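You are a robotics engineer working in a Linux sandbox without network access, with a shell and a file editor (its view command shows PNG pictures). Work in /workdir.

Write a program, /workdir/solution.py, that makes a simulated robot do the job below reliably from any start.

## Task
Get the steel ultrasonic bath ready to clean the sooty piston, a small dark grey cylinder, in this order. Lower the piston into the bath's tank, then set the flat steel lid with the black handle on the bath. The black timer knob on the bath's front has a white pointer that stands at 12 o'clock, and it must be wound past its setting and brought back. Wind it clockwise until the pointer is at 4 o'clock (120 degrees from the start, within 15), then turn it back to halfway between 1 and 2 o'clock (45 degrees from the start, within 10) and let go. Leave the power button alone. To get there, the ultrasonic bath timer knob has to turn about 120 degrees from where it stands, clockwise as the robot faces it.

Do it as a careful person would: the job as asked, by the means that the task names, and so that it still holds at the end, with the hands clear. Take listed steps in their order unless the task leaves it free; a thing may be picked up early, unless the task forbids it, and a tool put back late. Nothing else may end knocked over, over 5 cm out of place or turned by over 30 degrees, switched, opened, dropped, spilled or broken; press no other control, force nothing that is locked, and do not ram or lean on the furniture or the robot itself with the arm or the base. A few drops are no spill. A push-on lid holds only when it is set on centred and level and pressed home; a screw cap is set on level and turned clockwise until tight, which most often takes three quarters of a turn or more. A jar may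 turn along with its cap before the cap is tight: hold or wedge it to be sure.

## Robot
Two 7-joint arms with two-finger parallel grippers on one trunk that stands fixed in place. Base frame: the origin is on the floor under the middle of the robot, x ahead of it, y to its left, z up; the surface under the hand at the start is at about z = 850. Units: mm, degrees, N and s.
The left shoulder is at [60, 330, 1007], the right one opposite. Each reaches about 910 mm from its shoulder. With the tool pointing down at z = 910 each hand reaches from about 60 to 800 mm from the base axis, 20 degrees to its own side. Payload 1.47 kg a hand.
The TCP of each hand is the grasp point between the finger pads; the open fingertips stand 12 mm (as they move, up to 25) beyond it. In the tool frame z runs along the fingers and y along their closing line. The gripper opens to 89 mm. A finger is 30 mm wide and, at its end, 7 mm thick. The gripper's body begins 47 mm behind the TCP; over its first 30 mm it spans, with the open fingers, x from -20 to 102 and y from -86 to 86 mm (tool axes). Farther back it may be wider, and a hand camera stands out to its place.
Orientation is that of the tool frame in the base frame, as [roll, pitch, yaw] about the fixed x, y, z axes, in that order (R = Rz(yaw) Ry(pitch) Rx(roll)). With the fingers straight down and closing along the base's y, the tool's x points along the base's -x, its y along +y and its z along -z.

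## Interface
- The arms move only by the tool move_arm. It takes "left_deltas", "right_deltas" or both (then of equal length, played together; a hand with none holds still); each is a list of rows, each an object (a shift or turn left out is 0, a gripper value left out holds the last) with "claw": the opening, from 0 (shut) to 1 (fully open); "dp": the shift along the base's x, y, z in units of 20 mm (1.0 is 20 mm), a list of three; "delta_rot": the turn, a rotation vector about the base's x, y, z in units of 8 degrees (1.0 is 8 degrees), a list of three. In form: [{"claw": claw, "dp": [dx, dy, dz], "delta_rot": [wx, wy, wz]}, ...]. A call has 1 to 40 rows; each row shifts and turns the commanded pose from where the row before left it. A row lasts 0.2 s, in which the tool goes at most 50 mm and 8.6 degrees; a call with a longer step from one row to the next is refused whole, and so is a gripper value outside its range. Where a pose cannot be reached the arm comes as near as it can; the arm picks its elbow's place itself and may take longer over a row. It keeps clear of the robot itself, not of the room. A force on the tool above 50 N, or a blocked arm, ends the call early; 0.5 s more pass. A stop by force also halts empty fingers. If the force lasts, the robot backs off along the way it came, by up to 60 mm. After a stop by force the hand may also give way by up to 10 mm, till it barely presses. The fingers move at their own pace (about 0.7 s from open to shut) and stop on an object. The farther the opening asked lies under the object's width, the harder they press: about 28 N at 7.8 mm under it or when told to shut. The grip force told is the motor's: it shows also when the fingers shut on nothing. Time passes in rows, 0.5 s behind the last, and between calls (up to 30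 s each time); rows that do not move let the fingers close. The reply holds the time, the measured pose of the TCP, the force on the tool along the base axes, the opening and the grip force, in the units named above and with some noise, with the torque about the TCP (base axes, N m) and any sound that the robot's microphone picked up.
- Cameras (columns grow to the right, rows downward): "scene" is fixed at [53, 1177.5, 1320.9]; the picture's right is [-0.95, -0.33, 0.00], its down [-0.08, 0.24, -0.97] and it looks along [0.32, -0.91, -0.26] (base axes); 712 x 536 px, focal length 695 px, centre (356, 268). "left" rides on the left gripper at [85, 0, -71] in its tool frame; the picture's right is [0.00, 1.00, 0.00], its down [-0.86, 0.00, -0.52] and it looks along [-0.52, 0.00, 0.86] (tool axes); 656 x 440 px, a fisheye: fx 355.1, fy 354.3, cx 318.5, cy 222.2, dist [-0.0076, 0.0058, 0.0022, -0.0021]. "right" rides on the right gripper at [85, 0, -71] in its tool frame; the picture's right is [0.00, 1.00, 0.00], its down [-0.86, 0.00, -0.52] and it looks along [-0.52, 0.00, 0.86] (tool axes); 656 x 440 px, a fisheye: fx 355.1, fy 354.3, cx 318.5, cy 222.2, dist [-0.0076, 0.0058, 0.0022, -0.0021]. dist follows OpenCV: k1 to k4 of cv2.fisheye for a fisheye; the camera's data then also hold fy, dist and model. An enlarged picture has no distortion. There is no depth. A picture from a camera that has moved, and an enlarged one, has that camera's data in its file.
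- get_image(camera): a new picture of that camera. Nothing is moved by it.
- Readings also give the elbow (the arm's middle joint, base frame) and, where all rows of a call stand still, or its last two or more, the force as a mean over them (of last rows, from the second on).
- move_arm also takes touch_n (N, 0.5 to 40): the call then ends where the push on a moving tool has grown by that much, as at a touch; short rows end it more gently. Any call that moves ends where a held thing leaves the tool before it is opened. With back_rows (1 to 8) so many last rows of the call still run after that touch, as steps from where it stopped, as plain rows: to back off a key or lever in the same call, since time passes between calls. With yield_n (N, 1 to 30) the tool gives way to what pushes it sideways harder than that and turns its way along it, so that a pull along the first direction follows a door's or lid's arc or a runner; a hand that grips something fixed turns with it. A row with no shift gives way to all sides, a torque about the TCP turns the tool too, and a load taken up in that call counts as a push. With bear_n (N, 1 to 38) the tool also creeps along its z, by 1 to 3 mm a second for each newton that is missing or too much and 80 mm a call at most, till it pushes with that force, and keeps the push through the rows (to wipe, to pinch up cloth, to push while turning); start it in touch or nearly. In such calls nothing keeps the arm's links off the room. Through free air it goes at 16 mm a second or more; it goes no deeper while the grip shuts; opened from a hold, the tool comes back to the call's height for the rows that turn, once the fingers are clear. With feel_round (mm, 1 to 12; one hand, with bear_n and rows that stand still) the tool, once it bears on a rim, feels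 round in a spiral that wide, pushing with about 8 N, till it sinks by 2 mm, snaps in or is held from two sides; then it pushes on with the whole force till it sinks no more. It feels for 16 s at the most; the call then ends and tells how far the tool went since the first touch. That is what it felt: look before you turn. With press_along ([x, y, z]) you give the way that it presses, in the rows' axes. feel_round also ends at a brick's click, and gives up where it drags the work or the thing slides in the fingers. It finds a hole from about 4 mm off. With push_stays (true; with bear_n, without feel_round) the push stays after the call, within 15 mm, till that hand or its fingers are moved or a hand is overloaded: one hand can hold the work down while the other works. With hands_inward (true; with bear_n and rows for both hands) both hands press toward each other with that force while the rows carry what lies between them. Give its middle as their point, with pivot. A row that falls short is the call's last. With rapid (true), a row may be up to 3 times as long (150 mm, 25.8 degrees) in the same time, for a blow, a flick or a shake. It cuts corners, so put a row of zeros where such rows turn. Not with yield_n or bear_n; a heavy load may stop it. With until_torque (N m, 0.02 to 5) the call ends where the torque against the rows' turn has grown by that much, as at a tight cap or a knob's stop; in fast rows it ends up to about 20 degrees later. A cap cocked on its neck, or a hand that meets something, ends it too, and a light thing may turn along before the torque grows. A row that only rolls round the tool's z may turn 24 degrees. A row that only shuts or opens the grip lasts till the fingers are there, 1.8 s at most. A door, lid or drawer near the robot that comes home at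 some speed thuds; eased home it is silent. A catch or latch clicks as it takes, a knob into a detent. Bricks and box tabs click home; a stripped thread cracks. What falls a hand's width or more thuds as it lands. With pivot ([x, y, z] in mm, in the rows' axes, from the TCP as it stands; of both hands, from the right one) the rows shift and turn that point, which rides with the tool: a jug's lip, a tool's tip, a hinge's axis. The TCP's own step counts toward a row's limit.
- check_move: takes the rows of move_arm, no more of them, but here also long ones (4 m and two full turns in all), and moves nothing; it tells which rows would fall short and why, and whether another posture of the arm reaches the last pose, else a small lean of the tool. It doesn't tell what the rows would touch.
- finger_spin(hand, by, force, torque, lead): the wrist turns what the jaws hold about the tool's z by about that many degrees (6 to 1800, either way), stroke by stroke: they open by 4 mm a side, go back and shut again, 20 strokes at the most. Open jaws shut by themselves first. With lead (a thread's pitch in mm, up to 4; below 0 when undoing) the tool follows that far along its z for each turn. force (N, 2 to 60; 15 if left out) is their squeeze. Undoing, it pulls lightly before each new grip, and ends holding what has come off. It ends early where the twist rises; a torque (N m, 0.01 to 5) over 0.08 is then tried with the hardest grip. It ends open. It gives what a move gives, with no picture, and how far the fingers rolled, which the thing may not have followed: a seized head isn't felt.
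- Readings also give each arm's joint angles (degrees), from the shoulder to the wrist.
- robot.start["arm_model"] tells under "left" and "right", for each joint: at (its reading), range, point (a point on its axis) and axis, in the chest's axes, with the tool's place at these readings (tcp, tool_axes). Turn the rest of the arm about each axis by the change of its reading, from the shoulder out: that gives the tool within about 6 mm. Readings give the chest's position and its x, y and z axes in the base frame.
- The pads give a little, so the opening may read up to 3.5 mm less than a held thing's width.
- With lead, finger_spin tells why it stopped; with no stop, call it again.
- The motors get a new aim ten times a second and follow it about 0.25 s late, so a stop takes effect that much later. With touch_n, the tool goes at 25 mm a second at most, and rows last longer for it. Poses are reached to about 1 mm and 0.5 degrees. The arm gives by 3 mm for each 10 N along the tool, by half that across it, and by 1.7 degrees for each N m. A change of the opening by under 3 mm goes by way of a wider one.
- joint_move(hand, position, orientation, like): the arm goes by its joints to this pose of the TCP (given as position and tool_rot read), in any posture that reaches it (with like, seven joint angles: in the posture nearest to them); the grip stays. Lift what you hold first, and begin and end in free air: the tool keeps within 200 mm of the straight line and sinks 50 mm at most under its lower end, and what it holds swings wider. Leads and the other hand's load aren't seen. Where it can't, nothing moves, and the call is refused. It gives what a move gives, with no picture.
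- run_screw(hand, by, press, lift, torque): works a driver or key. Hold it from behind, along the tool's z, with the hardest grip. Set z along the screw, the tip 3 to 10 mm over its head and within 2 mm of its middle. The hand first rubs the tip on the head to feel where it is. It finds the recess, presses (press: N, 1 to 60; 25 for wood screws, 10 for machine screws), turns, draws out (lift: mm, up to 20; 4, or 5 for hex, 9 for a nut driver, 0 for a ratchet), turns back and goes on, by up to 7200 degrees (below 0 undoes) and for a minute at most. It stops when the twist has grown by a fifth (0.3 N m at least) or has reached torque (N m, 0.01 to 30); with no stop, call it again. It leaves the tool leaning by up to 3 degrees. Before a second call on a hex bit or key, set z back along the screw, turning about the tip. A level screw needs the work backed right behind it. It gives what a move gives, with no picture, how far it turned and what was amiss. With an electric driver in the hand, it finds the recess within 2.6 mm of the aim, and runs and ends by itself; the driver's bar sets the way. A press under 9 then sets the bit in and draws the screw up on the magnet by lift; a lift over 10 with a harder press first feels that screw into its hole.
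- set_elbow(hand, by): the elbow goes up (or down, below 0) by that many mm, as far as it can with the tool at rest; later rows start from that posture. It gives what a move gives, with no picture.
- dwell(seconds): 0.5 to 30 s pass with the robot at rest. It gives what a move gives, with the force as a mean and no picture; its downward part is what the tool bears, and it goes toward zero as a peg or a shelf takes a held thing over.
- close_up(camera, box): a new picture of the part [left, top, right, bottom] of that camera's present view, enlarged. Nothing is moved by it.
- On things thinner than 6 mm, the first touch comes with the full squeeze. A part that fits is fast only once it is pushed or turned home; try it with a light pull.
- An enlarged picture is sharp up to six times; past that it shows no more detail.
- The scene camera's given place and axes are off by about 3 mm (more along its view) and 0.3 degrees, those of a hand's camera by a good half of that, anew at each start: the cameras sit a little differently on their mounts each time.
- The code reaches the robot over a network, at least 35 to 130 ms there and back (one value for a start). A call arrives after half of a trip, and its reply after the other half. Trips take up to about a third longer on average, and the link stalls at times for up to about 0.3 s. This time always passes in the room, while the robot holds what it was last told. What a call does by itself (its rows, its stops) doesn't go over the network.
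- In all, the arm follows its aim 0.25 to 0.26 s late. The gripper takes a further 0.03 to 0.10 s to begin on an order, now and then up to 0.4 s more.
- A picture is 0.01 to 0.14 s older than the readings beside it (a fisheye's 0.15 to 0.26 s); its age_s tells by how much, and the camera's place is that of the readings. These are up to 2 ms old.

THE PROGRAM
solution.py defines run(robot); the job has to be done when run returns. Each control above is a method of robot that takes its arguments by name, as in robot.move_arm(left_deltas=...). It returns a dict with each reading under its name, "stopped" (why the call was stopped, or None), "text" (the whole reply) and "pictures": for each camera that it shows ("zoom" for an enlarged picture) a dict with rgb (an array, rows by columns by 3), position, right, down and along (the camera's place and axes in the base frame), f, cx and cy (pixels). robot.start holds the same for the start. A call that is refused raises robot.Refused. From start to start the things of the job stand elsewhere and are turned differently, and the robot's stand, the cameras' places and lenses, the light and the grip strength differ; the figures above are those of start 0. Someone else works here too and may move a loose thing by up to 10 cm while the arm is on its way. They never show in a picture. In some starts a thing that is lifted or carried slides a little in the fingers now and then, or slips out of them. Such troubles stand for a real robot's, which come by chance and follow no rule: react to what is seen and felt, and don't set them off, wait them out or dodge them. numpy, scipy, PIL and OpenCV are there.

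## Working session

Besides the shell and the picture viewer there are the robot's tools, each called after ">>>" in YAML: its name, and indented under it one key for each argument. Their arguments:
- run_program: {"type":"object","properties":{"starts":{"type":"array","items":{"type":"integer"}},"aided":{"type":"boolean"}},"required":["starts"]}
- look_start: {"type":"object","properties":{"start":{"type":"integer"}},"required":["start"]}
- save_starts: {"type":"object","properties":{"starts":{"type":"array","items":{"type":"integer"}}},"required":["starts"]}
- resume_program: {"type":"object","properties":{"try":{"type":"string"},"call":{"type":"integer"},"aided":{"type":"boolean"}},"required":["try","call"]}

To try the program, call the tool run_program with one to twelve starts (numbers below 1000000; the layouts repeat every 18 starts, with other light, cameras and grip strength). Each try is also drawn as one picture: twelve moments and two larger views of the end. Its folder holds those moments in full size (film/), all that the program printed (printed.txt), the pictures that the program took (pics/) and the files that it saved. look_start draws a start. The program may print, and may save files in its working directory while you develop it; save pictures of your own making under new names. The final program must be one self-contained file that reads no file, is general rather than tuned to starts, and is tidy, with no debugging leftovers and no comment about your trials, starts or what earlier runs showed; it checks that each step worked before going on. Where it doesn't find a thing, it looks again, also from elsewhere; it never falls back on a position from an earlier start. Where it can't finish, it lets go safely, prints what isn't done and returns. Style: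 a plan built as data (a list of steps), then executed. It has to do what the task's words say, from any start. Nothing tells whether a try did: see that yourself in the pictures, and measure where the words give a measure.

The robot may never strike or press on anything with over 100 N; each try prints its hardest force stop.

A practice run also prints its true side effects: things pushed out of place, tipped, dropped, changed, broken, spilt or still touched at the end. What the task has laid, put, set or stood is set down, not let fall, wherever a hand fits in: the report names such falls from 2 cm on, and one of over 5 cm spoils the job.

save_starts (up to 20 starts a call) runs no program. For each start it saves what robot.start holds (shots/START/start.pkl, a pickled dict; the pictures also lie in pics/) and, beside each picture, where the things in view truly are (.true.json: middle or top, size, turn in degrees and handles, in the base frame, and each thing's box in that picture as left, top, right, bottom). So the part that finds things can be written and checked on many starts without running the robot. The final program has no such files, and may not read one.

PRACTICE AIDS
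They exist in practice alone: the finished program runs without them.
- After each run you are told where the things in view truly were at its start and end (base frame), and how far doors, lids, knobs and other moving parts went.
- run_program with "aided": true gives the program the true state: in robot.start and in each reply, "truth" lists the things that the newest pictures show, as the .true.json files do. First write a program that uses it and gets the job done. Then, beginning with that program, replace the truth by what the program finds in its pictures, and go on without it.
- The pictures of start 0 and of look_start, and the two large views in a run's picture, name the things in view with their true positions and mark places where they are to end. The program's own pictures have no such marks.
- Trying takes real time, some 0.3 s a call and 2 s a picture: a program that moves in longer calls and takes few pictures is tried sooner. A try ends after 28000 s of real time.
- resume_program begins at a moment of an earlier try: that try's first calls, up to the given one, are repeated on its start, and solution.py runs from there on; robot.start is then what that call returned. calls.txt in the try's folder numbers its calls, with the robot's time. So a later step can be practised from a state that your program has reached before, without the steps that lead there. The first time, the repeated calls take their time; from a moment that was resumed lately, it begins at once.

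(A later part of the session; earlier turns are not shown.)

View /workdir/pics/m2.png

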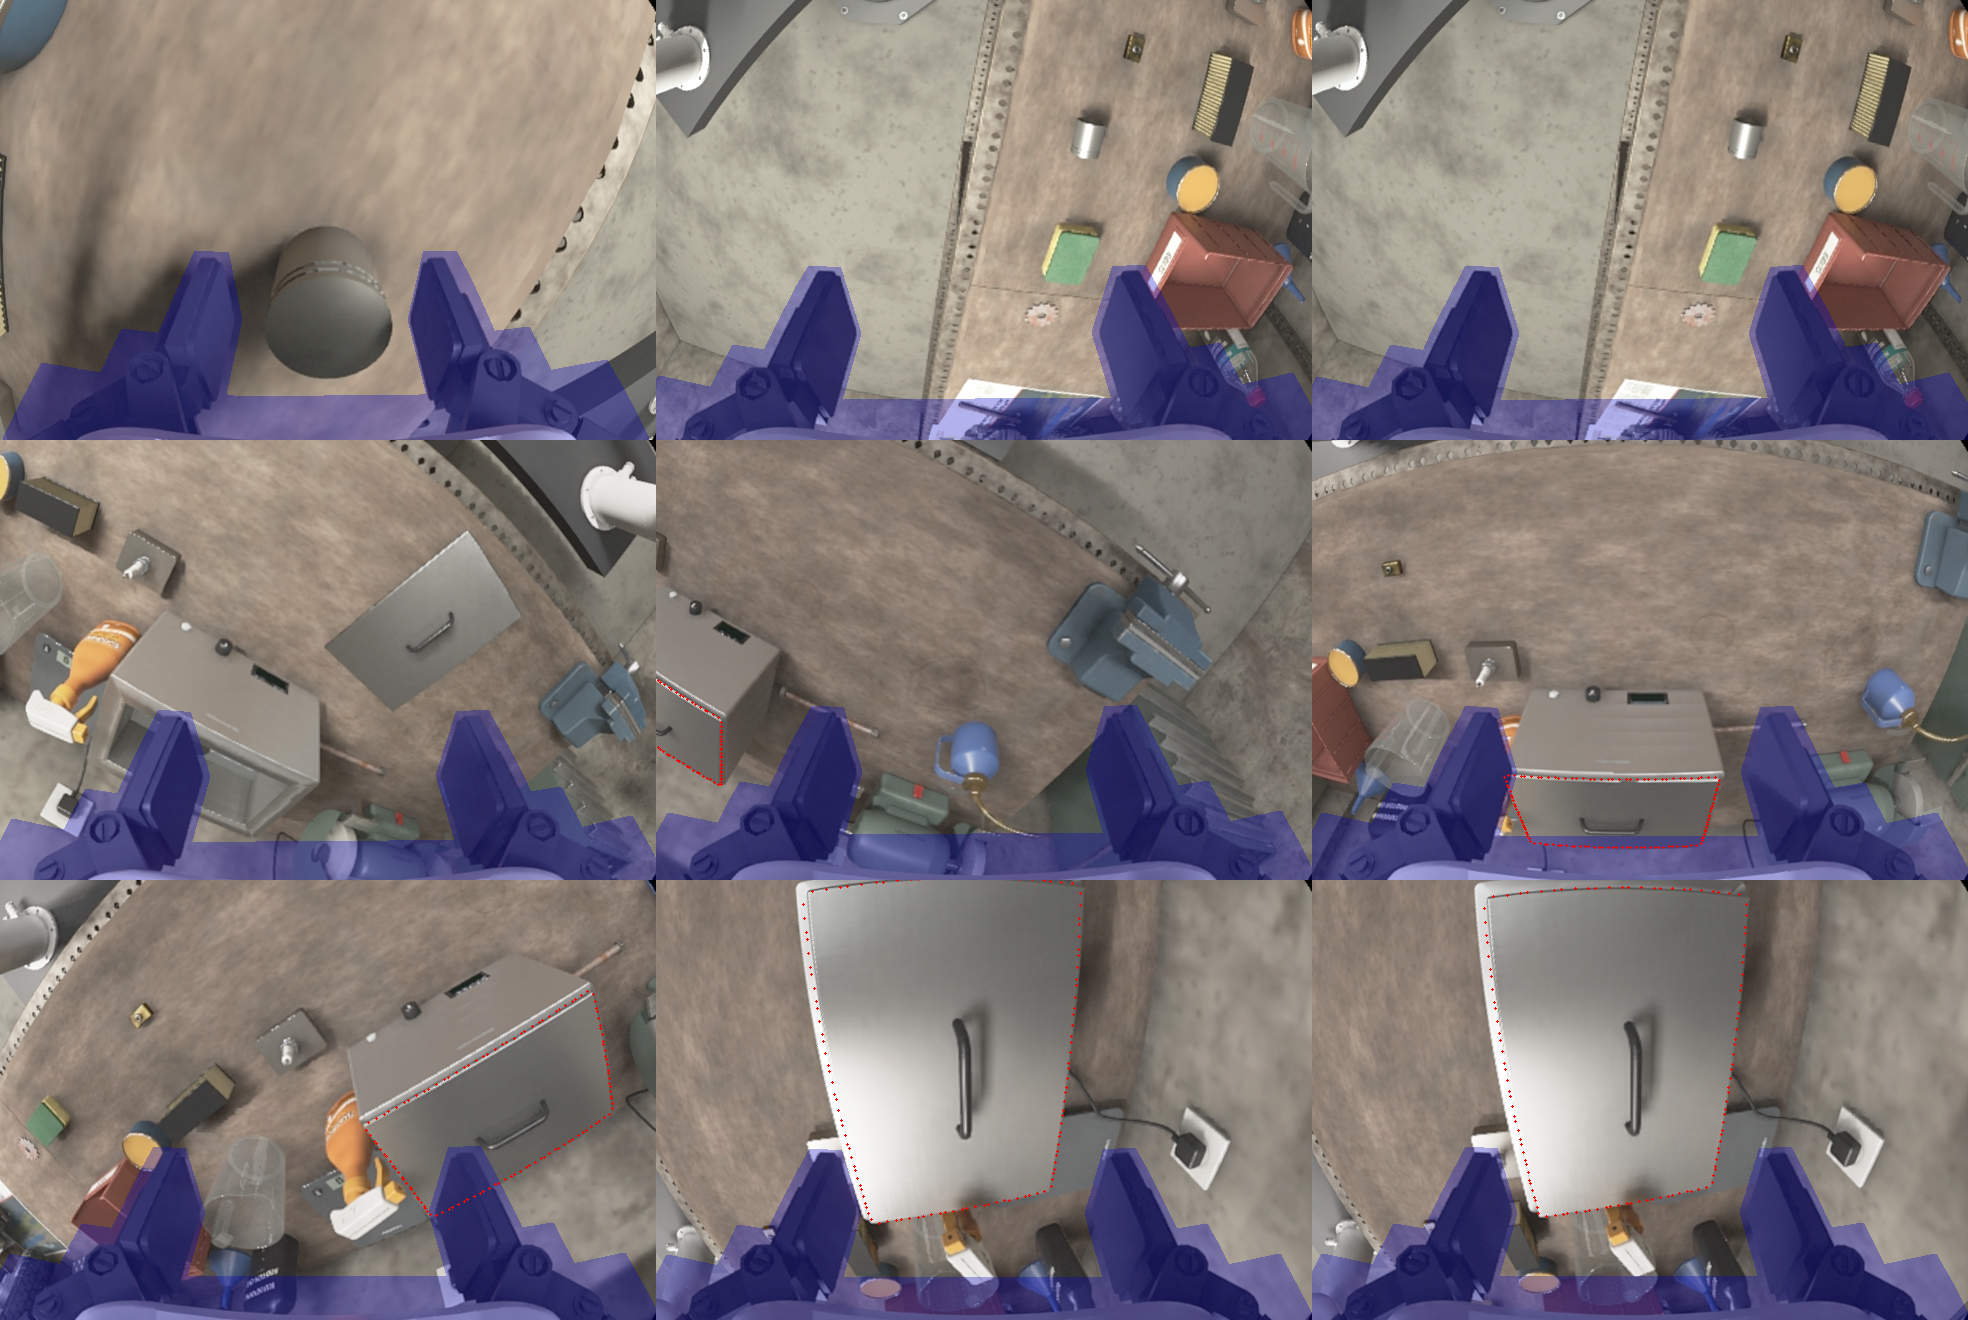

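```bash
cd /workdir/dev; ls -la; cat mk.sh; cat p0_head.py p1_core.py
```

```text
total 160
drwxr-xr-x 2 agent agent  4096 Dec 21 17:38 .
drwxr-xr-x 9 agent agent  4096 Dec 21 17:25 ..
-rw-r--r-- 1 agent agent  2326 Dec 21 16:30 base.py
-rw-r--r-- 1 agent agent  2783 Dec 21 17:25 dev_tail.py
-rw-r--r-- 1 agent agent  2711 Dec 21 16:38 dv.py
-rw-r--r-- 1 agent agent  1264 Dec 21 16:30 e1.py
-rw-r--r-- 1 agent agent   911 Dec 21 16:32 e2.py
-rw-r--r-- 1 agent agent  3949 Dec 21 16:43 e3.py
-rw-r--r-- 1 agent agent  2630 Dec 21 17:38 lib.py
-rw-r--r-- 1 agent agent   472 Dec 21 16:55 m1.py
-rw-r--r-- 1 agent agent   898 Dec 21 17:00 m2.py
-rw-r--r-- 1 agent agent   445 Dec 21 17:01 m3.py
-rwxr-xr-x 1 agent agent   250 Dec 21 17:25 mk.sh
-rw-r--r-- 1 agent agent  9808 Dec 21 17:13 p0_head.py
-rw-r--r-- 1 agent agent  6162 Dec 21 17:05 p1_core.py
-rw-r--r-- 1 agent agent 10151 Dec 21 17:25 p1_things.py
-rw-r--r-- 1 agent agent  5857 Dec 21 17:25 p2_hand.py
-rw-r--r-- 1 agent agent  7063 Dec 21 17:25 p3_plan.py
-rw-r--r-- 1 agent agent 13496 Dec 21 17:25 p4_job.py
-rw-r--r-- 1 agent agent  1044 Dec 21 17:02 t1.py
-rw-r--r-- 1 agent agent  1699 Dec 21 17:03 t2.py
-rw-r--r-- 1 agent agent   725 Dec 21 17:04 t3.py
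-rw-r--r-- 1 agent agent  2218 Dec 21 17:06 t4.py
-rw-r--r-- 1 agent agent  1697 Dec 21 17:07 t5.py
-rw-r--r-- 1 agent agent  1241 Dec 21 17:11 t6.py
-rw-r--r-- 1 agent agent  1208 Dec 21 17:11 t7.py
-rw-r--r-- 1 agent agent  1230 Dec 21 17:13 t8.py
-rw-r--r-- 1 agent agent   511 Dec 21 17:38 t9.py
-rw-r--r-- 1 agent agent   745 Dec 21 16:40 t_kin.py
-rw-r--r-- 1 agent agent   759 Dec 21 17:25 t_plan.py
#!/bin/bash
cd /workdir/dev
cat p0_head.py p1_core.py p1_things.py p2_hand.py p3_plan.py p4_job.py $1 > /workdir/solution.py
python -m py_compile /workdir/solution.py && python -m pyflakes /workdir/solution.py 2>/dev/null; wc -l /workdir/solution.py
"""Ready the ultrasonic bath: piston into the tank, lid on, timer wound and brought back.

Lengths are in mm and angles in degrees. A pose is a 4 x 4 matrix in the base frame.
"""
from collections import Counter, namedtuple
from functools import partial
from itertools import product

import cv2
import numpy as np
from scipy import ndimage
from scipy.spatial.transform import Rotation

BENCH = 850.0

# The bath's frame: origin in the middle of the rim, x from the front to the back, z up.
BATH_HEIGHT = 180.0
BATH_HALF = np.array([88.0, 135.0])
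TANK_HALF = np.array([60.0, 107.0])
TANK_DEPTH = 120.0
KNOB_AT = np.array([-88.0, -34.0, -148.0])
KNOB_RADIUS, KNOB_LENGTH = 11.0, 16.0
DISPLAY_AT, DISPLAY_HALF = np.array([-89.0, 47.0, -148.5]), np.array([14.0, 30.0])
BUTTON_AT = np.array([-91.0, -95.0, -154.0])

# The lid's frame: origin in the middle of its underside, y along the handle.
LID_HALF = np.array([84.0, 131.0])
LID_THICK = 3.0
BAR_HEIGHT, BAR_WIDTH = 25.0, 8.0

# The piston's frame: origin in its middle, z up; when it lies on its side, y is along its axis.
PISTON_RADIUS, PISTON_HEIGHT = 20.0, 47.0

FULL_OPENING = 89.0
ELBOW_STRAIGHT = 22.0
HANDS = ("left", "right")


class Trouble(Exception):
    """A step did not work out; the text says what was seen or felt."""


class Blocked(Trouble):
    """The hand met something on its way, or could not get there."""


# ---------------------------------------------------------------- geometry

def shift(x=0.0, y=0.0, z=0.0):
    pose = np.eye(4)
    pose[:3, 3] = x, y, z
    return pose


def turn(axis, degrees):
    pose = np.eye(4)
    pose[:3, :3] = Rotation.from_euler(axis, degrees, degrees=True).as_matrix()
    return pose


def placed(x, y, z, yaw):
    return shift(x, y, z) @ turn("z", yaw)


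def downward(lean=0.0):
    """Fingers down, camera on the +x side; a lean swings the fingertips toward +x."""
    return turn("y", -lean) @ turn("x", 180)


def carry(pose, points):
    """Points of a pose's own frame in the outer frame; poses may be stacked."""
    return points @ np.swapaxes(pose[..., :3, :3], -1, -2) + pose[..., None, :3, 3]


def heading(vector):
    return float(np.degrees(np.arctan2(vector[1], vector[0])))


def wrapped(angle, period=360.0):
    return (angle + period / 2) % period - period / 2


def difference(start, end):
    """The shift and the rotation vector that take one pose to another."""
    spin = Rotation.from_matrix(end[:3, :3] @ start[:3, :3].T).as_rotvec(degrees=True)
    return end[:3, 3] - start[:3, 3], spin


def subdivided(route, step, step_degrees):
    """The poses along a route, after its first, in steps no longer than those given."""
    poses = []
    for start, end in zip(route, route[1:]):
        move, spin = difference(start, end)
        count = int(np.ceil(max(np.linalg.norm(move) / step, np.linalg.norm(spin) / step_degrees, 1e-6)))
        for part in np.arange(1, count + 1) / count:
            pose = shift(*(start[:3, 3] + part * move))
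            pose[:3, :3] = Rotation.from_rotvec(part * spin, degrees=True).as_matrix() @ start[:3, :3]
            poses.append(pose)
    return poses


def box_points(xs, ys, zs, spacing=12.0):
    """Points on the edges of a box."""
    axes = [np.linspace(low, high, 2 + int(abs(high - low) / spacing)) for low, high in (xs, ys, zs)]
    grid = np.stack(np.meshgrid(*axes), -1).reshape(-1, 3)
    on_side = sum(np.isin(grid[:, i], (axis[0], axis[-1])) for i, axis in enumerate(axes))
    return grid[on_side >= 2]


def fingertip(opening):
    """How far the fingertips stand beyond the TCP."""
    return 25.0 - 13.0 * (opening / FULL_OPENING) ** 2.6


def finger_points(opening):
    tip, half = fingertip(opening), opening / 2
    one = np.vstack([box_points((-15.5, 15.5), (half, half + 7), (tip - 10, tip)),
                     box_points((-10, 10), (half, half + 14), (tip - 55, tip - 10))])
    return np.vstack([one, one * (1, -1, 1)])


def hand_points(opening):
    """The outline of the gripper, its camera and the wrist in the tool frame."""
    knuckle, back = 54 + 0.39 * opening, -38 - 0.3 * opening
    return np.vstack([
        finger_points(opening),
        box_points((-8, 8), (-knuckle, knuckle), (back - 10, back + 5)),
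        box_points((-22, 22), (-51, 51), (-70, -47)),
        box_points((-29, 29), (-51, 51), (-120, -85)),
        box_points((-38, 38), (-48, 48), (-250, -135), 30),
        box_points((-53, -30), (-16, 16), (-116, -80), 5),
        carry(shift(85, 0, -71) @ turn("y", -31), box_points((-13, 13), (-14, 14), (-26, 0))),
    ])


def bath_gap(points):
    """The distance from points in the bath's frame to the bath's walls and rim."""
    side, up = np.abs(points[..., :2]), points[..., 2]
    outside = np.linalg.norm(np.maximum(side - BATH_HALF, 0), axis=-1) + np.minimum((side - BATH_HALF).max(-1), 0)
    across = np.maximum(outside, (TANK_HALF - side).min(-1))
    return np.where((up > 0) & (across > 0), np.hypot(up, across), np.maximum(up, across))


# ---------------------------------------------------------------- kinematics

class Arm:
    """One arm's joints, for judging routes before they are driven."""

    def __init__(self, start, name):
        model = start["arm_model"][name]
        chest = np.array(start["chest axes"])
        origin = np.array(start["chest position"])
        self.at = np.array(model["at"])
        self.low, self.high = np.array(model["range"]).T
        self.low[3] = ELBOW_STRAIGHT
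        self.points = np.array(model["point"]) @ chest + origin
        self.axes = np.array(model["axis"]) @ chest
        self.axes /= np.linalg.norm(self.axes, axis=1, keepdims=True)
        self.tool = shift(*(np.array(model["tcp"]) @ chest + origin))
        self.tool[:3, :3] = Rotation.from_matrix((np.array(model["tool_axes"]) @ chest).T).as_matrix()
        self.shoulder = self.points[0]

    def bearing(self, point):
        return heading(point[:2] - self.shoulder[:2])

    def forward(self, joints):
        """Tool poses and Jacobians (metres, radians) for a stack of joint angles."""
        chain = np.tile(np.eye(4), (len(joints), 1, 1))
        points, axes = [], []
        for point, axis, change in zip(self.points, self.axes, (joints - self.at).T):
            points.append(chain[:, :3, :3] @ point + chain[:, :3, 3])
            axes.append(chain[:, :3, :3] @ axis)
            link = np.tile(np.eye(4), (len(joints), 1, 1))
            link[:, :3, :3] = Rotation.from_rotvec(np.outer(change, axis), degrees=True).as_matrix()
            link[:, :3, 3] = point - link[:, :3, :3] @ point
            chain = chain @ link
        tool = chain @ self.tool
        points, axes = np.stack(points, 1), np.stack(axes, 1)
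        linear = np.cross(axes, tool[:, None, :3, 3] - points) / 1000
        return tool, np.concatenate([linear, axes], 2).transpose(0, 2, 1)

    def solve(self, joints, targets, rounds):
        """Damped least squares from the joints given, easing off the joints' limits."""
        for left in range(rounds, -1, -1):
            tool, jacobian = self.forward(joints)
            spin = Rotation.from_matrix(targets[:, :3, :3] @ tool[:, :3, :3].transpose(0, 2, 1)).as_rotvec()
            error = np.hstack([(targets[:, :3, 3] - tool[:, :3, 3]) / 1000, spin])
            if not left:
                return joints, np.linalg.norm(error * (1000, 1000, 1000, 300, 300, 300), axis=1)
            inverse = jacobian.transpose(0, 2, 1) @ np.linalg.inv(
                jacobian @ jacobian.transpose(0, 2, 1) + 1e-4 * np.eye(6))
            ease = 0.2 * (np.maximum(self.low + 35 - joints, 0) - np.maximum(joints - self.high + 35, 0))
            wish = np.radians(ease)[..., None] * (left > 1)
            step = np.degrees(wish + inverse @ (error[..., None] - jacobian @ wish))[..., 0]
            step /= np.maximum(np.abs(step).max(1, keepdims=True) / 15, 1)
            joints = np.clip(joints + step, self.low, self.high)

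    def postures(self, poses, swing):
        """Elbow-up joint angles for each pose, the elbow swung aside by about the angle given."""
        bearings = [self.bearing(pose[:3, 3] - 150 * pose[:3, 2]) for pose in poses]
        joints = np.tile([0.0, -10, 0, 95, 0, 80, 0], (len(poses), 1))
        joints[:, 0] = (np.array(bearings) + swing) * np.sign(self.axes[0, 2])
        joints[:, 2] = -swing * np.sign(self.axes[0, 2])
        joints[:, 1] -= abs(swing) / 3
        tools, _ = self.forward(joints)
        own = tools[:, :3, :3].transpose(0, 2, 1) @ poses[:, :3, :3]
        roll = np.degrees(np.arctan2(own[:, 1, 0] - own[:, 0, 1], own[:, 0, 0] + own[:, 1, 1]))
        joints[:, 6] = np.clip(roll * np.sign(self.axes[6] @ self.tool[:3, 2]), -160, 160)
        return self.solve(joints, poses, 25)[0]

    def follow(self, routes):
        """For each route: the best joints to begin it with, and the least margin to a joint's limit on it."""
        paths = [[route[0]] + subdivided(route, 50, 15) for route in routes]
        length = max(map(len, paths))
        paths = np.array([path + path[-1:] * (length - len(path)) for path in paths])
        swings = (0, -60, 60)
        first = np.vstack([self.postures(paths[:, 0], swing) for swing in swings])
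        joints, margin = first, np.full(len(first), np.inf)
        for targets in np.tile(paths, (len(swings), 1, 1, 1)).transpose(1, 0, 2, 3):
            joints, miss = self.solve(joints, targets, 4)
            room = np.minimum(joints - self.low, self.high - joints).min(1)
            margin = np.minimum(margin, np.where(miss < 2, room, -miss))
        margin, first = margin.reshape(len(swings), -1), first.reshape(len(swings), -1, 7)
        best, each = (np.minimum(margin, 25) - np.abs(swings)[:, None] / 20).argmax(0), np.arange(len(routes))
        return first[best, each], margin[best, each]



# ---------------------------------------------------------------- measuring edges in pictures

TONES = np.array([[1 / 3, 1 / 3, 1 / 3], [1.6, 0, -1.6], [-0.8, 1.6, -0.8]], np.float32)
LIGHT, WARMTH = 0, 1
TRIALS = np.random.default_rng(0).uniform(-1, 1, (2500, 6)) * (np.arange(2500) > 0)[:, None]

Fit = namedtuple("Fit", "pose match seen")


class View:
    """A picture as log brightness and two log colour ratios, with its camera. Hidden parts read NaN."""

    def __init__(self, picture, offset=0.0, hidden=()):
        self.position = picture["position"] + offset
        self.axes = np.array([picture[key] for key in ("right", "down", "along")])
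        self.focal = np.array([picture["f"], picture.get("fy", picture["f"])])
        self.centre = np.array([picture["cx"], picture["cy"]]) - 0.5
        self.fisheye = picture["dist"] if picture.get("model") == "fisheye" else None
        self.tones = np.log(cv2.GaussianBlur(picture["rgb"].astype(np.float32), (0, 0), 0.7) + 12) @ TONES.T
        mask = np.zeros(self.tones.shape[:2], np.uint8)
        for points in hidden:
            pixels = np.clip(self.pixels(points), -5000, 5000).astype(np.int32)
            cv2.fillConvexPoly(mask, cv2.convexHull(pixels), 1)
        self.tones[cv2.dilate(mask, np.ones((5, 5))) > 0] = np.nan

    def pixels(self, points):
        local = (points - self.position) @ self.axes.T
        if self.fisheye is None:
            return self.centre + self.focal * local[..., :2] / np.maximum(local[..., 2:], 1e-3)
        aside = np.linalg.norm(local[..., :2], axis=-1, keepdims=True) + 1e-9
        angle = np.minimum(np.arctan2(aside, local[..., 2:]), 1.4)
        bent = angle * np.polyval([*self.fisheye[::-1], 1], angle ** 2)
        return self.centre + self.focal * local[..., :2] / aside * bent

    def at(self, pixels):
        grid = pixels.astype(np.float32).reshape(-1, pixels.shape[-2], 2)
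        tones = cv2.remap(self.tones, grid, None, cv2.INTER_LINEAR, borderValue=(np.nan,) * 3)
        return tones.reshape(*pixels.shape[:-1], 3)

    def sample(self, points):
        return self.at(self.pixels(points))

    def eye(self, pose):
        """The camera's place in a thing's own frame."""
        return (self.position - pose[:3, 3]) @ pose[:3, :3]


def pieces(curve, count):
    """A curve, given as a function on 0..1, as short pieces of five points each."""
    return curve(((np.arange(count)[:, None] + np.linspace(0.1, 0.9, 5)) / count)[..., None])


def line(start, end, count):
    return pieces(lambda part: (1 - part) * np.array(start) + part * np.array(end), count)


def arc(radius, height, count, first=0.0, last=360.0):
    def curve(part):
        angle = np.radians(first + part * (last - first))
        return np.concatenate([radius * np.cos(angle), radius * np.sin(angle), np.full_like(angle, height)], -1)
    return pieces(curve, count)


def rectangle(half, height, length, corner=4.0):
    x, y = half
    sides = [line((x, corner - y, 0), (x, y - corner, 0), max(round(2 * y / length), 1)),
             line((corner - x, y, 0), (x - corner, y, 0), max(round(2 * x / length), 1))]
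    return np.vstack(sides + [side * (-1, -1, 1) for side in sides]) + (0, 0, height)


def nudged(pose, change):
    """A pose shifted along and turned about its own axes."""
    step = shift(*change[:3])
    step[:3, :3] = Rotation.from_rotvec(change[3:], degrees=True).as_matrix()
    return pose @ step


def edge_normals(view, edges):
    pixels = view.pixels(edges)
    along = np.gradient(pixels, axis=1)
    return pixels, along[..., ::-1] * (1, -1) / (np.linalg.norm(along, axis=-1, keepdims=True) + 1e-9)


def edge_strength(view, edges, reach):
    """For each piece, how clear an edge (0 to 1) lies at each whole pixel within reach beside it."""
    pixels, normals = edge_normals(view, edges)
    offsets = np.arange(-reach - 1, reach + 2)[:, None]
    profile = view.at(pixels[:, :, None] + normals[:, :, None] * offsets).mean(1)
    contrast = np.linalg.norm(profile[:, 2:] - profile[:, :-2], axis=-1)
    return contrast / (contrast + 0.2)


def fit(outline, pose, views, spread, rounds=6):
    """Shift and turn a pose, within about the spread, till its outline lies on the pictures' edges."""
    spread = np.array(spread, float)
    for _ in range(rounds):
        trials, total = TRIALS * spread, np.zeros(len(TRIALS))
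        for view in views:
            edges = outline(view.eye(pose))
            pixels, normals = edge_normals(view, carry(pose, edges))
            moved = view.pixels(carry(np.array([nudged(pose, unit) for unit in np.eye(6)]), edges[:, 2]))
            slope = ((moved - pixels[:, 2]) * normals[:, 2]).sum(-1)
            inside = np.isfinite(view.at(pixels)).all((1, 2))
            if not inside.any():
                continue
            offsets = (trials @ slope[:, inside]).T
            reach = min(int(np.abs(offsets).max()) + 3, 150)
            strength = np.nan_to_num(edge_strength(view, carry(pose, edges[inside]), reach), nan=0.15)
            strength = ndimage.gaussian_filter1d(strength, max(offsets.std() / 5, 0.5), axis=1)
            rows = np.broadcast_to(np.arange(len(offsets))[:, None], offsets.shape)
            grid = np.stack([offsets + reach, rows], -1).astype(np.float32)
            total += cv2.remap(strength, grid, None, cv2.INTER_LINEAR).sum(0)
        total -= 0.1 * (TRIALS ** 2).sum(1)
        pose = nudged(pose, trials[np.argsort(-total)[:5]].mean(0))
        spread *= 0.55
    return judge(outline, pose, views)


def judge(outline, pose, views):
    """How far edges on the outline stand out from their surroundings, and how much of it is in sight."""
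    gains, shares = [np.zeros(0)], []
    for view in views:
        strength = edge_strength(view, carry(pose, outline(view.eye(pose))), 7)
        on = strength[:, 6:9].max(1)
        beside = np.nan_to_num(np.median(strength[:, [0, 1, 2, -3, -2, -1]], axis=1), nan=0.2)
        gains.append((on - beside)[np.isfinite(on)])
        shares.append(np.isfinite(on).mean())
    gains = np.concatenate(gains)
    return Fit(pose, np.minimum(gains, 0.35).sum() / 0.35 / max(len(gains), 1), max(shares))
```

```bash
cd /workdir/dev; cat p1_things.py
```

```text
# ---------------------------------------------------------------- what the things look like

def pads_outline(eye):
    """The open fingers' silhouette, in the tool frame."""
    one = np.vstack([line((-12, 44.5, 11.6), (11, 44.5, 11.6), 5), line((-14.3, 44.5, 9), (-14.3, 44.5, -18), 4),
                     line((15, 52, 9), (15, 53.2, -18), 5), line((15, 46.5, 11.6), (15, 50.5, 11.6), 1)])
    return np.vstack([one, one * (1, -1, 1)])


def finger_hulls(opening):
    """Convex parts of the gripper that its own camera sees, in the tool frame."""
    tip, half = fingertip(opening), opening / 2
    parts = [box_points((-15.5, 15.5), (half - 0.5, half + 10), (tip - 37, tip + 0.5)),
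             box_points((-12, 12), (half + 2, half + 24), (tip - 62, tip - 33)),
             box_points((-12, 12), (min(half, 20), half + 45), (-70, tip - 50))]
    return parts + [part * (1, -1, 1) for part in parts] + [box_points((-22, 22), (-60, 60), (-70, -45))]


def cylinder_outline(eye, radius, low, high, count):
    """The silhouette of a cylinder round the z axis."""
    aside, toward = np.hypot(eye[0], eye[1]), heading(eye)
    if aside <= radius:
        return arc(radius, np.clip(eye[2], low, high), count)
    half = np.degrees(np.arccos(radius / aside))
    parts = []
    for height, faces_eye in ((low, eye[2] < low), (high, eye[2] > high)):
        first, last = (half, 360 - half) if faces_eye else (-half, half)
        parts.append(arc(radius, height, round(count * (last - first) / 360), toward + first, toward + last))
    flank = round(count * (high - low) / (2 * np.pi * radius) * aside / np.linalg.norm(eye))
    for side in (toward - half, toward + half):
        parts.append(carry(turn("z", side), line((radius, 0, low), (radius, 0, high), flank)))
    return np.vstack(parts)


def standing_outline(eye):
    return cylinder_outline(eye, PISTON_RADIUS, -PISTON_HEIGHT / 2, PISTON_HEIGHT / 2, 16)


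def lying_outline(eye):
    tipped = turn("x", 90)
    return carry(tipped, standing_outline(eye @ tipped[:3, :3]))


def lid_outline(eye):
    return rectangle(LID_HALF, LID_THICK, 22)


def rim_outline(eye):
    return np.vstack([rectangle(BATH_HALF - 0.5, -1.5, 25, 8), rectangle(TANK_HALF, -1.5, 25)])


def on_front(middle, half):
    """A rectangle, high by wide, on the bath's front."""
    return carry(shift(*middle) @ turn("y", 90), rectangle(half, 0, 10, 1))


def bath_outline(eye):
    if eye[0] > -BATH_HALF[0] - 60:
        return rim_outline(eye)
    corners = [line((-BATH_HALF[0], y, -10), (-BATH_HALF[0], y, -160), 6) for y in (-BATH_HALF[1], BATH_HALF[1])]
    front = np.vstack([on_front(DISPLAY_AT, DISPLAY_HALF), *corners])
    return np.vstack([front, rim_outline(eye)]) if eye[2] > 30 else front


def knob_outline(eye):
    """The knob's silhouette. Its frame: origin where it meets the bath, x into the bath, z along the pointer."""
    tipped = turn("y", -90)
    return carry(tipped, cylinder_outline(eye @ tipped[:3, :3], KNOB_RADIUS, 0, KNOB_LENGTH, 14))


def pointer_outline(eye):
    sides = [line((-KNOB_LENGTH - 1, y, 4), (-KNOB_LENGTH - 1, y, 10), 3) for y in (-1.15, 1.15)]
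    return np.vstack([knob_outline(eye), *sides])


Stance = namedtuple("Stance", "outline height plan_view yaws")
STANDING = Stance(standing_outline, PISTON_HEIGHT, arc(PISTON_RADIUS, PISTON_HEIGHT / 2, 12), [0])
LYING = Stance(lying_outline, 2 * PISTON_RADIUS, rectangle((PISTON_RADIUS, PISTON_HEIGHT / 2), 4, 10, 0),
               range(-90, 90, 10))


# ---------------------------------------------------------------- finding the things

WORKSPACE = (475, 0), (525, 1000)


def tone(views, pose, points):
    """The median tones at points of a thing, in each view that shows some of them."""
    samples = [view.sample(carry(pose, points.reshape(-1, 3))) for view in views]
    samples = [sample[np.isfinite(sample[:, 0])] for sample in samples]
    return np.array([np.median(sample, 0) if len(sample) else [np.nan] * 3 for sample in samples])


def contrast(views, pose, inner, outer):
    """By how much the tones at one set of points exceed those at another; zero where that isn't seen."""
    steps = tone(views, pose, inner) - tone(views, pose, outer)
    steps = steps[np.isfinite(steps[:, 0])]
    return steps.mean(0) if len(steps) else np.zeros(3)


def candidates(edges, height, views, middle, reach, yaws, count, cell=4.0):
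    """Level poses near a middle at which the views' edges look most like a flat outline."""
    rim = int(np.abs(edges[..., :2]).max() * 1.5 / cell) + 2
    xs, ys = (at + cell * np.arange(-int(far / cell) - rim, int(far / cell) + rim + 1) for at, far in zip(middle, reach))
    grid = np.stack(np.meshgrid(xs, ys, [height + edges[..., 2].mean()], indexing="ij"), -1)[:, :, 0]
    field = np.zeros(grid.shape[:2], np.complex64)
    for view in views:
        along_x, along_y = np.nan_to_num(np.gradient(view.sample(grid), axis=(0, 1)))
        squares = (along_x + 1j * along_y) ** 2
        field += (ndimage.gaussian_filter(squares.sum(-1), 0.8)
                  / (ndimage.gaussian_filter(np.abs(squares).sum(-1), 0.8) + 0.004))
    field, scores = np.dstack([field.real, field.imag]), []
    for yaw in yaws:
        points = carry(turn("z", yaw), edges)[..., :2]
        normals = np.gradient(points, axis=1) @ (1j, -1)
        pattern = np.zeros((2 * rim + 1,) * 2, np.complex64)
        np.add.at(pattern, tuple(np.round(points / cell + rim).astype(int).T), (normals / np.abs(normals)).T ** 2)
        scores.append(cv2.matchTemplate(field, np.dstack([pattern.real, pattern.imag]), cv2.TM_CCORR))
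    best, which = np.max(scores, 0), np.argmax(scores, 0)
    peaks = np.argwhere(best == ndimage.maximum_filter(best, 5))
    peaks = peaks[np.argsort(-best[tuple(peaks.T)])[:count]]
    return [placed(xs[i + rim], ys[j + rim], height, yaws[which[i, j]]) for i, j in peaks]


def best_of(fits):
    return max((found for found in fits if found), key=lambda found: found.match, default=None)


def seek_bath(views):
    """The bath: a double rim, and under it a front with a dark display and a white button."""
    fits = []
    for pose in candidates(rim_outline(None), BENCH + BATH_HEIGHT, views, *WORKSPACE, range(-90, 90, 3), 8):
        facing = pose @ turn("z", 180 * (pose[:2, 0] @ pose[:2, 3] < 0))
        found = fit(bath_outline, facing, views, (10, 10, 0, 0, 0, 3))
        display, button = (contrast(views, found.pose, on_front(at, half), on_front(at + (0, 0, 35), (7, 14)))[LIGHT]
                           for at, half in ((DISPLAY_AT, (7, 24)), (BUTTON_AT, (2, 2))))
        if found.match > 0.6 and found.seen > 0.35 and display < -0.5 and button > 0.15:
            fits.append(found)
    return best_of(fits)


def piston_coloured(views, pose, stance):
    """Darker than what is round it and, on the brown bench, greyer."""
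    body = contrast(views, pose, arc(10, 12, 6), arc(50, -stance.height / 2, 8))
    return body[LIGHT] < -0.1 and (pose[2, 3] > BENCH + PISTON_HEIGHT or body[WARMTH] < -0.15)


def piston_near(views, pose, stance, spread, least=0.7):
    found = fit(stance.outline, pose, views, (spread, spread, 0, 0, 0, 2 * spread * (stance is LYING)))
    return found if found.match > least and found.seen > 0.6 and piston_coloured(views, found.pose, stance) else None


def seek_piston(views, floor, area, allowed):
    """The piston and its stance, on a floor and where a test of its place allows it."""
    sightings = []
    for stance in (STANDING, LYING):
        poses = candidates(stance.plan_view, floor + stance.height / 2, views, *area, stance.yaws, 30, 3.0)
        found = best_of(piston_near(views, pose, stance, 8) for pose in poses
                        if allowed(pose[:3, 3]) and piston_coloured(views, pose, stance))
        if found:
            sightings.append((found.match + 0.05 * (stance is STANDING), found.pose, stance))
    return max(sightings, key=lambda sighting: sighting[0])[1:] if sightings else None


def lid_near(views, pose, spread):
    """The lid, if it is near this pose: as level as that, or propped up on something."""
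    found = fit(lid_outline, pose, views, (spread, spread, 0, 0, 0, 3))
    plate = rectangle((30, 55), LID_THICK, 20)
    if 0.3 < found.match < 0.9:
        propped = found
        for _ in range(2):
            propped = fit(lid_outline, propped.pose, views, (8, 8, 12, 5, 5, 2), 7)
        if propped.match > found.match + 0.1 and propped.pose[2, 3] > BENCH:
            found = propped
    bar = line((0, -28, BAR_HEIGHT - 1), (0, 28, BAR_HEIGHT - 1), 3)
    has_handle = contrast(views, found.pose, bar, plate)[LIGHT] < -0.08
    return found if found.match > 0.75 and found.seen > 0.55 and has_handle else None


def seek_lid(views, bath):
    """The lid, on the bench or on the bath."""
    poses = candidates(lid_outline(None), BENCH, views, *WORKSPACE, range(-90, 90, 3), 4)
    poses += candidates(lid_outline(None), bath[2, 3], views, bath[:2, 3], (90, 90), range(-90, 90, 3), 2)
    return best_of(lid_near(views, pose, 8) for pose in poses)


def knob_near(view, knob, spread):
    found = fit(knob_outline, knob, [view], (0, spread, spread, 0, 0, 0))
    if found.match < 0.6 or found.seen < 0.4:
        raise Trouble("the timer knob is not where it was expected")
    return found.pose


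def pointer_angle(view, knob):
    """Degrees from 12 o'clock, clockwise as the robot faces the knob."""
    knob = knob_near(view, knob, 3)
    angles = np.arange(-60, 300, 3)
    dials = np.array([knob @ turn("x", angle) for angle in angles])
    stripes = np.array([[(-KNOB_LENGTH - 1, y, z) for z in np.linspace(4.5, 8.5, 5)] for y in (-2.6, 0, 2.6)])
    light = np.nan_to_num(view.sample(carry(dials, stripes.reshape(-1, 3)))[..., LIGHT]).reshape(-1, 3, 5)
    ridge = np.median(light[:, 1] - np.maximum(light[:, 0], light[:, 2]), axis=1)
    if ridge.max() < 0.1:
        raise Trouble("the knob's pointer cannot be made out")
    dial = fit(pointer_outline, dials[ridge.argmax()], [view], (0, 0.5, 0.5, 8, 0, 0)).pose
    twist = Rotation.from_matrix(knob[:3, :3].T @ dial[:3, :3]).as_rotvec(degrees=True)[0]
    return float(wrapped(twist - 120) + 120)
```

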